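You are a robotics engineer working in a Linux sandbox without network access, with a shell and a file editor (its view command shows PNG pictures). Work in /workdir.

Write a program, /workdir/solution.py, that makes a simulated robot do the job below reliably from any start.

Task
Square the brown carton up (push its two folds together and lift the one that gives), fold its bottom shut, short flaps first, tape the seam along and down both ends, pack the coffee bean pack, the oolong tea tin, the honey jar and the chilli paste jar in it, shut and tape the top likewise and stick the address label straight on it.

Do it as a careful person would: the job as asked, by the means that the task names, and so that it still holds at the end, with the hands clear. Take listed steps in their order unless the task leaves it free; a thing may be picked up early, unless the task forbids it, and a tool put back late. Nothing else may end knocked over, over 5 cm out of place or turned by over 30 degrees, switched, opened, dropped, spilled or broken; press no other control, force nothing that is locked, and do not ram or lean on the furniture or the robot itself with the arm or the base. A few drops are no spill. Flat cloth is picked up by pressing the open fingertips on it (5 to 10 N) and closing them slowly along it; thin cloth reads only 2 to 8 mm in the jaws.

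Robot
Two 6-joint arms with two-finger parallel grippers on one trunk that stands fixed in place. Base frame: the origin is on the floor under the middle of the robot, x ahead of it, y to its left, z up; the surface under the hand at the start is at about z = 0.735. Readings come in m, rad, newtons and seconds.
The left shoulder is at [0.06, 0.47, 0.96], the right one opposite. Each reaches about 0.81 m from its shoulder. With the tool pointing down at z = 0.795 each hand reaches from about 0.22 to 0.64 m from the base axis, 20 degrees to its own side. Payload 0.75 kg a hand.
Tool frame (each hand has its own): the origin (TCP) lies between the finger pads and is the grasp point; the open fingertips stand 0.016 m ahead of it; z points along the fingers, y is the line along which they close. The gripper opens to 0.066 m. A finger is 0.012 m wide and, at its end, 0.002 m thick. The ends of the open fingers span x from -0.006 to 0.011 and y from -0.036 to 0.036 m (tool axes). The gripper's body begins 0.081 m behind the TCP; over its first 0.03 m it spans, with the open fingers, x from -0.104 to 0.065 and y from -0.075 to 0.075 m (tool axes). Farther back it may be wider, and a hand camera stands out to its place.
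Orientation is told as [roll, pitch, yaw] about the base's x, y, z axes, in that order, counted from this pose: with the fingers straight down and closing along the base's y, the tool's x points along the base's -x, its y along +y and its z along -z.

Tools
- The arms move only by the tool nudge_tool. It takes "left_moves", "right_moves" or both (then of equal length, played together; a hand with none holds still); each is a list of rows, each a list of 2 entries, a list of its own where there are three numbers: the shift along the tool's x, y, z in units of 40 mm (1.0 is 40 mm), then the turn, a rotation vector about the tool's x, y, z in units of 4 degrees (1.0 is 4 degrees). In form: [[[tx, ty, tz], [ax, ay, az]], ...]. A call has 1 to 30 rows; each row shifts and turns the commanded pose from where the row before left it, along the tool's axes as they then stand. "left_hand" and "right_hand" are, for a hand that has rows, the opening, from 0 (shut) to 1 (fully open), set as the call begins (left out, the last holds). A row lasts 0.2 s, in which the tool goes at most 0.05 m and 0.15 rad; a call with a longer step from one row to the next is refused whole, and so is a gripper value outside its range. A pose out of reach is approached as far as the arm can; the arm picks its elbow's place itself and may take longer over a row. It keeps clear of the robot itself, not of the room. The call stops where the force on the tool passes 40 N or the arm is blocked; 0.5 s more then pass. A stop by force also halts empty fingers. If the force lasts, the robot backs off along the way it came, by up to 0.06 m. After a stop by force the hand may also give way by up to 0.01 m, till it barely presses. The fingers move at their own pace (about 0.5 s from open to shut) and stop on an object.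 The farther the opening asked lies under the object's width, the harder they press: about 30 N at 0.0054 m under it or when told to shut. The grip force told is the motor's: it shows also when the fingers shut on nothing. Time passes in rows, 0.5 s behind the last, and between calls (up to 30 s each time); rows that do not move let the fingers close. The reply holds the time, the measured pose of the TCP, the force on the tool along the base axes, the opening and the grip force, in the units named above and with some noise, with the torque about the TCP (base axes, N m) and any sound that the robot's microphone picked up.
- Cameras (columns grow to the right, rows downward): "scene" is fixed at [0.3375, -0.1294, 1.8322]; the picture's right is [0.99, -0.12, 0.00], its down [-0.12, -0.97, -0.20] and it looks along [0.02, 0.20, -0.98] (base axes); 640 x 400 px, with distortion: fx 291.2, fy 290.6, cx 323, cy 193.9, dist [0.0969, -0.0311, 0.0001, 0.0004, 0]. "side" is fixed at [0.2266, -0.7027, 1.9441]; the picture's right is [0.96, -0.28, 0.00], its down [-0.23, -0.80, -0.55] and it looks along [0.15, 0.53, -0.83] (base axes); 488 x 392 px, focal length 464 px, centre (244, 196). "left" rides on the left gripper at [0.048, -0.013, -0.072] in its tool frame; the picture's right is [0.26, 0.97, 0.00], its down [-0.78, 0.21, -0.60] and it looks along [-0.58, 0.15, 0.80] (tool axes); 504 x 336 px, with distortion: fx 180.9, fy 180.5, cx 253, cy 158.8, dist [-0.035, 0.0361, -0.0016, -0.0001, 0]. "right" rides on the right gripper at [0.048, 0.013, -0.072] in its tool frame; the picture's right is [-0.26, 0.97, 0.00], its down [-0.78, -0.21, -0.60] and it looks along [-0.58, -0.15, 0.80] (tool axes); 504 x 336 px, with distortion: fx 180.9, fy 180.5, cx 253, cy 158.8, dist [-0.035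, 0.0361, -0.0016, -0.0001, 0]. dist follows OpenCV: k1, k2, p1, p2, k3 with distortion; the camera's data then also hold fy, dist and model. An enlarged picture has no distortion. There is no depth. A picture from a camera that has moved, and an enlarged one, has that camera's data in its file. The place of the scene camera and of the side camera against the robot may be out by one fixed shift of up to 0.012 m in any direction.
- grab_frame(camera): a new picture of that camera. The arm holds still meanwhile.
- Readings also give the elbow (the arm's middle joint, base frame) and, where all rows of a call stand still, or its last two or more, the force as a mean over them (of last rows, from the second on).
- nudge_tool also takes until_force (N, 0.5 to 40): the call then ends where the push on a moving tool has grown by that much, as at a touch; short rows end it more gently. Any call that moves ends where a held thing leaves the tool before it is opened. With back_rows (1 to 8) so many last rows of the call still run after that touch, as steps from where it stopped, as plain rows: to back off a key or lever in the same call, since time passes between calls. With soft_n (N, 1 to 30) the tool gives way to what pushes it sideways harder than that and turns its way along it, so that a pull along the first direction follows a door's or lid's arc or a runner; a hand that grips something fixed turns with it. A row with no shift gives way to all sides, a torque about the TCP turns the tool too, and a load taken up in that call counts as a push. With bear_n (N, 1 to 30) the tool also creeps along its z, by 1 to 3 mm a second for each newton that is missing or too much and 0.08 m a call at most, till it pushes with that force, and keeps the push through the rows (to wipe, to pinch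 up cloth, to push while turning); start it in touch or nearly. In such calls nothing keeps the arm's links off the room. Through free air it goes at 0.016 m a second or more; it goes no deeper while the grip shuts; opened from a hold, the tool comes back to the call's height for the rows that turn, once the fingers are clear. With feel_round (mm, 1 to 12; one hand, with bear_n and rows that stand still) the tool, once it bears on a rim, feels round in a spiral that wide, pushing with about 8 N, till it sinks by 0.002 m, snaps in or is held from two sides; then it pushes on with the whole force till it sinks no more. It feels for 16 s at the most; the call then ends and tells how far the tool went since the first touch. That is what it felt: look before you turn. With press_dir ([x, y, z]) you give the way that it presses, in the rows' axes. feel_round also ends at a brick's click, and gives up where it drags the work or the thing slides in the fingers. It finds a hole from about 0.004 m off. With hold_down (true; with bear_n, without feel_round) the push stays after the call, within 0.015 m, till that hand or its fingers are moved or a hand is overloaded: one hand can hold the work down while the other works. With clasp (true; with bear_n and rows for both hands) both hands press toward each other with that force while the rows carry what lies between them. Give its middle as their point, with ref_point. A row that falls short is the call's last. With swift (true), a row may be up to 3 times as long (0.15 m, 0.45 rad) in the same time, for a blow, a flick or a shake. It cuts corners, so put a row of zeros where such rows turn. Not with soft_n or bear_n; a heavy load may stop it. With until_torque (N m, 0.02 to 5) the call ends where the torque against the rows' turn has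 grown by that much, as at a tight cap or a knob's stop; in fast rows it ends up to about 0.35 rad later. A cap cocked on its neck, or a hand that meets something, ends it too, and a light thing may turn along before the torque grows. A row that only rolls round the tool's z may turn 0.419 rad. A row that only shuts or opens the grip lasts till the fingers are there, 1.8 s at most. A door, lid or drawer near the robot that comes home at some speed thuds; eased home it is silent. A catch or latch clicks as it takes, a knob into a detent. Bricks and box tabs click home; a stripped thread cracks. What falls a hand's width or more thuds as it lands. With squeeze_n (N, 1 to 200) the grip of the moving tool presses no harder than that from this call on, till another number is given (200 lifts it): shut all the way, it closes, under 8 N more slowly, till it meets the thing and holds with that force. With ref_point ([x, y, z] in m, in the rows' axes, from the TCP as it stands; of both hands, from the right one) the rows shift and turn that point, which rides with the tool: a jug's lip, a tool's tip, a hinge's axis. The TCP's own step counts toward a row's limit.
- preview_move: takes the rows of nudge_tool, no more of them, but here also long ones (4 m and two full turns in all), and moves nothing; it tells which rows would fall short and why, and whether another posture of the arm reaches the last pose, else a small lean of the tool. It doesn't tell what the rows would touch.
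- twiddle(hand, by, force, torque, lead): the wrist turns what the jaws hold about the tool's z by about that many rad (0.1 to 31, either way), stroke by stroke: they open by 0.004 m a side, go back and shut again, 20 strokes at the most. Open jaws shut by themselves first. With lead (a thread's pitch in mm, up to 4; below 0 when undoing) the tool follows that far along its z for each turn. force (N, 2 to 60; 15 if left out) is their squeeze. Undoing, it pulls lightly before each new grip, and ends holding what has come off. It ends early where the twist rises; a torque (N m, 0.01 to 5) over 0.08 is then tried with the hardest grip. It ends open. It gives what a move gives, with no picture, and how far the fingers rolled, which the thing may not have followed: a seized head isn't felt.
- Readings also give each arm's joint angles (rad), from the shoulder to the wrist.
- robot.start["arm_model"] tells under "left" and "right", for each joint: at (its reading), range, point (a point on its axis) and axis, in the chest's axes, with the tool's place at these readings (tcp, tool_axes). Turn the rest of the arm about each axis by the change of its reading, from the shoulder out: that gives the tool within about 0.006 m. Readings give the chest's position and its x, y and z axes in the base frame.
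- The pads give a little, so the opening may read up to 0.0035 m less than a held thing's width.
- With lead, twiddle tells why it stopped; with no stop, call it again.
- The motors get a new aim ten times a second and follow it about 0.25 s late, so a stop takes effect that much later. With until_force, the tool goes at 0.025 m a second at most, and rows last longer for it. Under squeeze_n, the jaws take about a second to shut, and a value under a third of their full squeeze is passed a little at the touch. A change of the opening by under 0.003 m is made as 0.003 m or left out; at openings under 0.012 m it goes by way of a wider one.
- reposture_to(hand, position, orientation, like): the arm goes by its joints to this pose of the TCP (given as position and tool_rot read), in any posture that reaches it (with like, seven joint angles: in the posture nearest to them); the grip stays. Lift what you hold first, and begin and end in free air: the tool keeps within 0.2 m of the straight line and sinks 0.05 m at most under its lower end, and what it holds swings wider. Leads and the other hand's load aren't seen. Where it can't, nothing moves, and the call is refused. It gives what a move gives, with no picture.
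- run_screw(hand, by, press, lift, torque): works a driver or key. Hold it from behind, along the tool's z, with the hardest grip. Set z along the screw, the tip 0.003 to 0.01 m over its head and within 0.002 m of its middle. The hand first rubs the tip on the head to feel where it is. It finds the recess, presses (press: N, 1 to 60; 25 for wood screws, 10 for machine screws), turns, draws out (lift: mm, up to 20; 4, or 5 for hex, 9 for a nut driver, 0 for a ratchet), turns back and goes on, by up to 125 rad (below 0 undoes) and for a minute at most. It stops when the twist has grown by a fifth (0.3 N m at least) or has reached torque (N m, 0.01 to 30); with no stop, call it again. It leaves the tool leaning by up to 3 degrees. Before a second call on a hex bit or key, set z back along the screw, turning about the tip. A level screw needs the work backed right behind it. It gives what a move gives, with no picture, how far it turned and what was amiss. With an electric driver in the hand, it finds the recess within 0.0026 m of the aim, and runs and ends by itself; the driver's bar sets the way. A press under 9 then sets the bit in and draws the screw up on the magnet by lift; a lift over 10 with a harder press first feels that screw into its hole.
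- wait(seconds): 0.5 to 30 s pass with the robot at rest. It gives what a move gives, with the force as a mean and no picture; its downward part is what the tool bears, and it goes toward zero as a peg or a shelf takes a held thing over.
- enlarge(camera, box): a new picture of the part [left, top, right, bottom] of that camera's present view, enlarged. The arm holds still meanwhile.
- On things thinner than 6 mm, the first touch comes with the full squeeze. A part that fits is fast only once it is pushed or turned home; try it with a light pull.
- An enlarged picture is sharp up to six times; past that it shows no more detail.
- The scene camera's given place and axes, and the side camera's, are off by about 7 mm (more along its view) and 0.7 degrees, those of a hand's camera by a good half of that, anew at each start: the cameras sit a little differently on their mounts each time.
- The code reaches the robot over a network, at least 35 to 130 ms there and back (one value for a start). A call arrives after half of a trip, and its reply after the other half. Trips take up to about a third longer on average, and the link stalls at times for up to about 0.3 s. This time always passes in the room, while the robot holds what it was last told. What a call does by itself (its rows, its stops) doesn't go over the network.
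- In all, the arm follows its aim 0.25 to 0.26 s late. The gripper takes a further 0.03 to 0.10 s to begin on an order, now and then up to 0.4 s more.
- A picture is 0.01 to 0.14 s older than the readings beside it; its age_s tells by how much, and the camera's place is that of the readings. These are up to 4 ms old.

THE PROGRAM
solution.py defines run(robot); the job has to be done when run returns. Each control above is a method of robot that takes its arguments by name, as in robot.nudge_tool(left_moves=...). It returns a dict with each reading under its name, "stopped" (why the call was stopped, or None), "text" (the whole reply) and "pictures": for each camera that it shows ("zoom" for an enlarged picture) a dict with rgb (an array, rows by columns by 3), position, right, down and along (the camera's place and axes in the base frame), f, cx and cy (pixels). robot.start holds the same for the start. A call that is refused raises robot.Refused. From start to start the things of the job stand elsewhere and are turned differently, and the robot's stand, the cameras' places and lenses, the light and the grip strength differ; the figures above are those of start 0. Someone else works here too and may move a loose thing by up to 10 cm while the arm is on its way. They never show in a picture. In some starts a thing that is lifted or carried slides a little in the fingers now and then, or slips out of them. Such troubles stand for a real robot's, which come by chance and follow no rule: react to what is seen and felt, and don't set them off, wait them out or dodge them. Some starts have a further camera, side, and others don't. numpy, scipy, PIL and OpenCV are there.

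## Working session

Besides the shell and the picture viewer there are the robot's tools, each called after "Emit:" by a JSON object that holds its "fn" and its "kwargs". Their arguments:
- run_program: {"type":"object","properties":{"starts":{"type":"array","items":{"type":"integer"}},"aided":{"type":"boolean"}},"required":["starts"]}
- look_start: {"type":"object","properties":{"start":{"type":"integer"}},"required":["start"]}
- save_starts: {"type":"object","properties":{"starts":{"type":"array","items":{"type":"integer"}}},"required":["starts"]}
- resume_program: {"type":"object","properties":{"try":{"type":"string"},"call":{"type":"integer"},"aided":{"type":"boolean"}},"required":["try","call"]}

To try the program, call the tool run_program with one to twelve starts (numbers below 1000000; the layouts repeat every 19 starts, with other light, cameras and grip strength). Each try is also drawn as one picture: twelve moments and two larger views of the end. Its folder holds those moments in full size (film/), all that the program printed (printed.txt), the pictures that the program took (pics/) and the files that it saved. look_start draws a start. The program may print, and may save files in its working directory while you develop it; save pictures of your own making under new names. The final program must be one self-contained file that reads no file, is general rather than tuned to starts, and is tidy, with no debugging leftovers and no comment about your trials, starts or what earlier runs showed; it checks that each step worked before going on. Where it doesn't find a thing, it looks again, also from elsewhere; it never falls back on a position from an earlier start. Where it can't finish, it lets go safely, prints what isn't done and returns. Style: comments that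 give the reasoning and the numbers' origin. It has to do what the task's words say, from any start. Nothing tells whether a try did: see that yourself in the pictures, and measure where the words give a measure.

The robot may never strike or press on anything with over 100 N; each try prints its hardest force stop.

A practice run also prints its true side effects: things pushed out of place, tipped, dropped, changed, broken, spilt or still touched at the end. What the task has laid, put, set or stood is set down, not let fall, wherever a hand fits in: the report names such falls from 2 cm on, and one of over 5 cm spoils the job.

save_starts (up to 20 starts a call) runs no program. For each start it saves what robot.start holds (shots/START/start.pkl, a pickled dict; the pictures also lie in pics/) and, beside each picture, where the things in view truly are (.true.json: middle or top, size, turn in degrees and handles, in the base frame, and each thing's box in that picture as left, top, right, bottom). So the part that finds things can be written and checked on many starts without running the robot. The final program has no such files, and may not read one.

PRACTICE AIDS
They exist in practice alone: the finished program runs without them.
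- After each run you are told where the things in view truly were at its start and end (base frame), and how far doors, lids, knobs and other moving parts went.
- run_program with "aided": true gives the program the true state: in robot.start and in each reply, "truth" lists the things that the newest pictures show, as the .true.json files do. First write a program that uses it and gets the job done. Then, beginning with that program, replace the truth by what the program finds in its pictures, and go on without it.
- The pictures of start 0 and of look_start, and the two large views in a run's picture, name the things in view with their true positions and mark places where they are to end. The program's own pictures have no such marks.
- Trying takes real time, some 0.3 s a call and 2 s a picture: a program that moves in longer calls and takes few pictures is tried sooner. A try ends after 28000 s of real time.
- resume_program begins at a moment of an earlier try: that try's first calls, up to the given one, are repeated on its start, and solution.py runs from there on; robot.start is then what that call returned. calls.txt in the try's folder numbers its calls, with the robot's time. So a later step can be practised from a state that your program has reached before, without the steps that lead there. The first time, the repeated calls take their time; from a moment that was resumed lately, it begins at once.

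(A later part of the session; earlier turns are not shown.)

```bash
cd /workdir && ls -la src x | head -100 && wc -l src/*.py
```

```text
src:
total 124
drwxr-xr-x 2 agent agent  4096 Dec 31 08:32 .
drwxr-xr-x 9 agent agent  4096 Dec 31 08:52 ..
-rw-r--r-- 1 agent agent  5735 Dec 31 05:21 a_math.py
-rw-r--r-- 1 agent agent 21780 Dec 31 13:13 b_rig.py
-rw-r--r-- 1 agent agent  6457 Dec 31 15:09 c1_view.py
-rw-r--r-- 1 agent agent  8095 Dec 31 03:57 c2_cameras.py
-rw-r--r-- 1 agent agent  7376 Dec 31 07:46 c3_eyes.py
-rw-r--r-- 1 agent agent 10475 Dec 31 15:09 c4_carton.py
-rw-r--r-- 1 agent agent  4590 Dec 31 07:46 c5_eyes.py
-rw-r--r-- 1 agent agent 40496 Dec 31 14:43 d_steps.py

x:
total 11492
drwxr-xr-x 10 agent agent   4096 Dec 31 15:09 .
drwxr-xr-x  9 agent agent   4096 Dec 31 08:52 ..
drwxr-xr-x  2 agent agent   4096 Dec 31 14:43 __pycache__
drwxr-xr-x  2 agent agent   4096 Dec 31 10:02 cache
-rw-r--r--  1 agent agent   2765 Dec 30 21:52 cal1.py
-rw-r--r--  1 agent agent   2668 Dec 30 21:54 cal2.py
-rw-r--r--  1 agent agent   2665 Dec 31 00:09 cal2r.py
-rw-r--r--  1 agent agent   2667 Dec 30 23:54 cal2w.py
-rw-r--r--  1 agent agent   2466 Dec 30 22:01 cal3.py
-rw-r--r--  1 agent agent   1497 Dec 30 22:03 cal4.py
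-rw-r--r--  1 agent agent   1947 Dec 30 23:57 cal5.py
-rw-r--r--  1 agent agent   1670 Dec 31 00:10 cal6.py
-rw-r--r--  1 agent agent   1935 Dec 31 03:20 cal7.py
-rw-r--r--  1 agent agent 849853 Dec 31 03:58 cal_0.pkl
-rw-r--r--  1 agent agent 847750 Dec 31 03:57 cal_11.pkl
-rw-r--r--  1 agent agent 849863 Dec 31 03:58 cal_12.pkl
-rw-r--r--  1 agent agent 848762 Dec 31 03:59 cal_14.pkl
-rw-r--r--  1 agent agent 849864 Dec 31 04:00 cal_17.pkl
-rw-r--r--  1 agent agent 849042 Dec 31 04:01 cal_18.pkl
-rw-r--r--  1 agent agent 848717 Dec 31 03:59 cal_2.pkl
-rw-r--r--  1 agent agent 846404 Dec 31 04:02 cal_28.pkl
-rw-r--r--  1 agent agent 849997 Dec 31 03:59 cal_4.pkl
-rw-r--r--  1 agent agent 849259 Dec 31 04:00 cal_6.pkl
-rw-r--r--  1 agent agent 849868 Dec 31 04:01 cal_8.pkl
-rw-r--r--  1 agent agent 847079 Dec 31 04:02 cal_9.pkl
-rw-r--r--  1 agent agent   2582 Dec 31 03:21 design.py
-rw-r--r--  1 agent agent   7952 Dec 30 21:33 dev.py
-rw-r--r--  1 agent agent  16173 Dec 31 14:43 devtools.py
-rw-r--r--  1 agent agent    681 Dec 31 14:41 ds.py
-rw-r--r--  1 agent agent   2957 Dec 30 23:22 e_clasp.py
-rw-r--r--  1 agent agent   1526 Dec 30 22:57 e_gun.py
-rw-r--r--  1 agent agent   2626 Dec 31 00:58 e_hold.py
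-rw-r--r--  1 agent agent   2828 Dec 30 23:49 e_long1.py
-rw-r--r--  1 agent agent   3168 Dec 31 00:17 e_long2.py
-rw-r--r--  1 agent agent   2919 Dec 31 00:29 e_long3.py
-rw-r--r--  1 agent agent   3334 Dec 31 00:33 e_long4.py
-rw-r--r--  1 agent agent   3312 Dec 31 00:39 e_long5.py
-rw-r--r--  1 agent agent   4456 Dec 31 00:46 e_long6.py
-rw-r--r--  1 agent agent   3616 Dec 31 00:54 e_long7.py
-rw-r--r--  1 agent agent   1091 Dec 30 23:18 e_overbend.py
-rw-r--r--  1 agent agent   1360 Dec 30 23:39 e_short.py
-rw-r--r--  1 agent agent   2606 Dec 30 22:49 e_square.py
-rw-r--r--  1 agent agent   2814 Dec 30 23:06 e_square2.py
-rw-r--r--  1 agent agent   2046 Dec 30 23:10 e_stand.py
-rw-r--r--  1 agent agent   2185 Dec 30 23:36 e_t1.py
-rw-r--r--  1 agent agent   1950 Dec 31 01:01 e_tape1.py
-rw-r--r--  1 agent agent   4119 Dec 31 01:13 e_tape2.py
-rw-r--r--  1 agent agent   1451 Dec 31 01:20 e_tape3.py
-rw-r--r--  1 agent agent   2443 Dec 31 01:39 e_tape4.py
-rw-r--r--  1 agent agent   4109 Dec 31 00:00 fit16.pkl
-rw-r--r--  1 agent agent   4109 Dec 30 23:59 fit7.pkl
-rw-r--r--  1 agent agent    461 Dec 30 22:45 fr.py
-rw-r--r--  1 agent agent    718 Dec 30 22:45 fr2.py
-rw-r--r--  1 agent agent   1111 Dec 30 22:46 fr3.py
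-rw-r--r--  1 agent agent 121178 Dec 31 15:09 full.py
-rw-r--r--  1 agent agent    523 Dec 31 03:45 k1.py
-rw-r--r--  1 agent agent   2373 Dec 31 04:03 k10.py
-rw-r--r--  1 agent agent    650 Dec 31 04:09 k11.py
-rw-r--r--  1 agent agent   1373 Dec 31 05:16 k12.py
-rw-r--r--  1 agent agent   1067 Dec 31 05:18 k13.py
-rw-r--r--  1 agent agent    620 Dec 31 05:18 k14.py
-rw-r--r--  1 agent agent    348 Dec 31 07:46 k15.py
-rw-r--r--  1 agent agent   1057 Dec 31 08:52 k16.py
-rw-r--r--  1 agent agent   1316 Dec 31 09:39 k17.py
-rw-r--r--  1 agent agent    787 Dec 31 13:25 k18.py
-rw-r--r--  1 agent agent    829 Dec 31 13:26 k19.py
-rw-r--r--  1 agent agent   2150 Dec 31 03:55 k2.py
-rw-r--r--  1 agent agent    511 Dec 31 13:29 k20.py
-rw-r--r--  1 agent agent    758 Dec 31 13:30 k21.py
-rw-r--r--  1 agent agent    685 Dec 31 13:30 k22.py
-rw-r--r--  1 agent agent    328 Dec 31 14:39 k23.py
-rw-r--r--  1 agent agent    344 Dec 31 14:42 k24.py
-rw-r--r--  1 agent agent    419 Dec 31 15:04 k25.py
-rw-r--r--  1 agent agent   1169 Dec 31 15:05 k26.py
-rw-r--r--  1 agent agent    752 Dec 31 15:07 k27.py
-rw-r--r--  1 agent agent    945 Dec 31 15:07 k28.py
-rw-r--r--  1 agent agent    138 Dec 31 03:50 k3.py
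-rw-r--r--  1 agent agent    609 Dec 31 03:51 k4.py
-rw-r--r--  1 agent agent    832 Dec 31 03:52 k5.py
-rw-r--r--  1 agent agent   1018 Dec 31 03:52 k6.py
-rw-r--r--  1 agent agent   1201 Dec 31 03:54 k7.py
-rw-r--r--  1 agent agent   2799 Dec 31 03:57 k8.py
-rw-r--r--  1 agent agent    454 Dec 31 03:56 k9.py
drwxr-xr-x  2 agent agent   4096 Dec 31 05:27 lay
-rw-r--r--  1 agent agent   1491 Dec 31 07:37 lays.py
   190 src/a_math.py
   411 src/b_rig.py
   148 src/c1_view.py
   131 src/c2_cameras.py
   134 src/c3_eyes.py
   184 src/c4_carton.py
    73 src/c5_eyes.py
   760 src/d_steps.py
  2031 total
```

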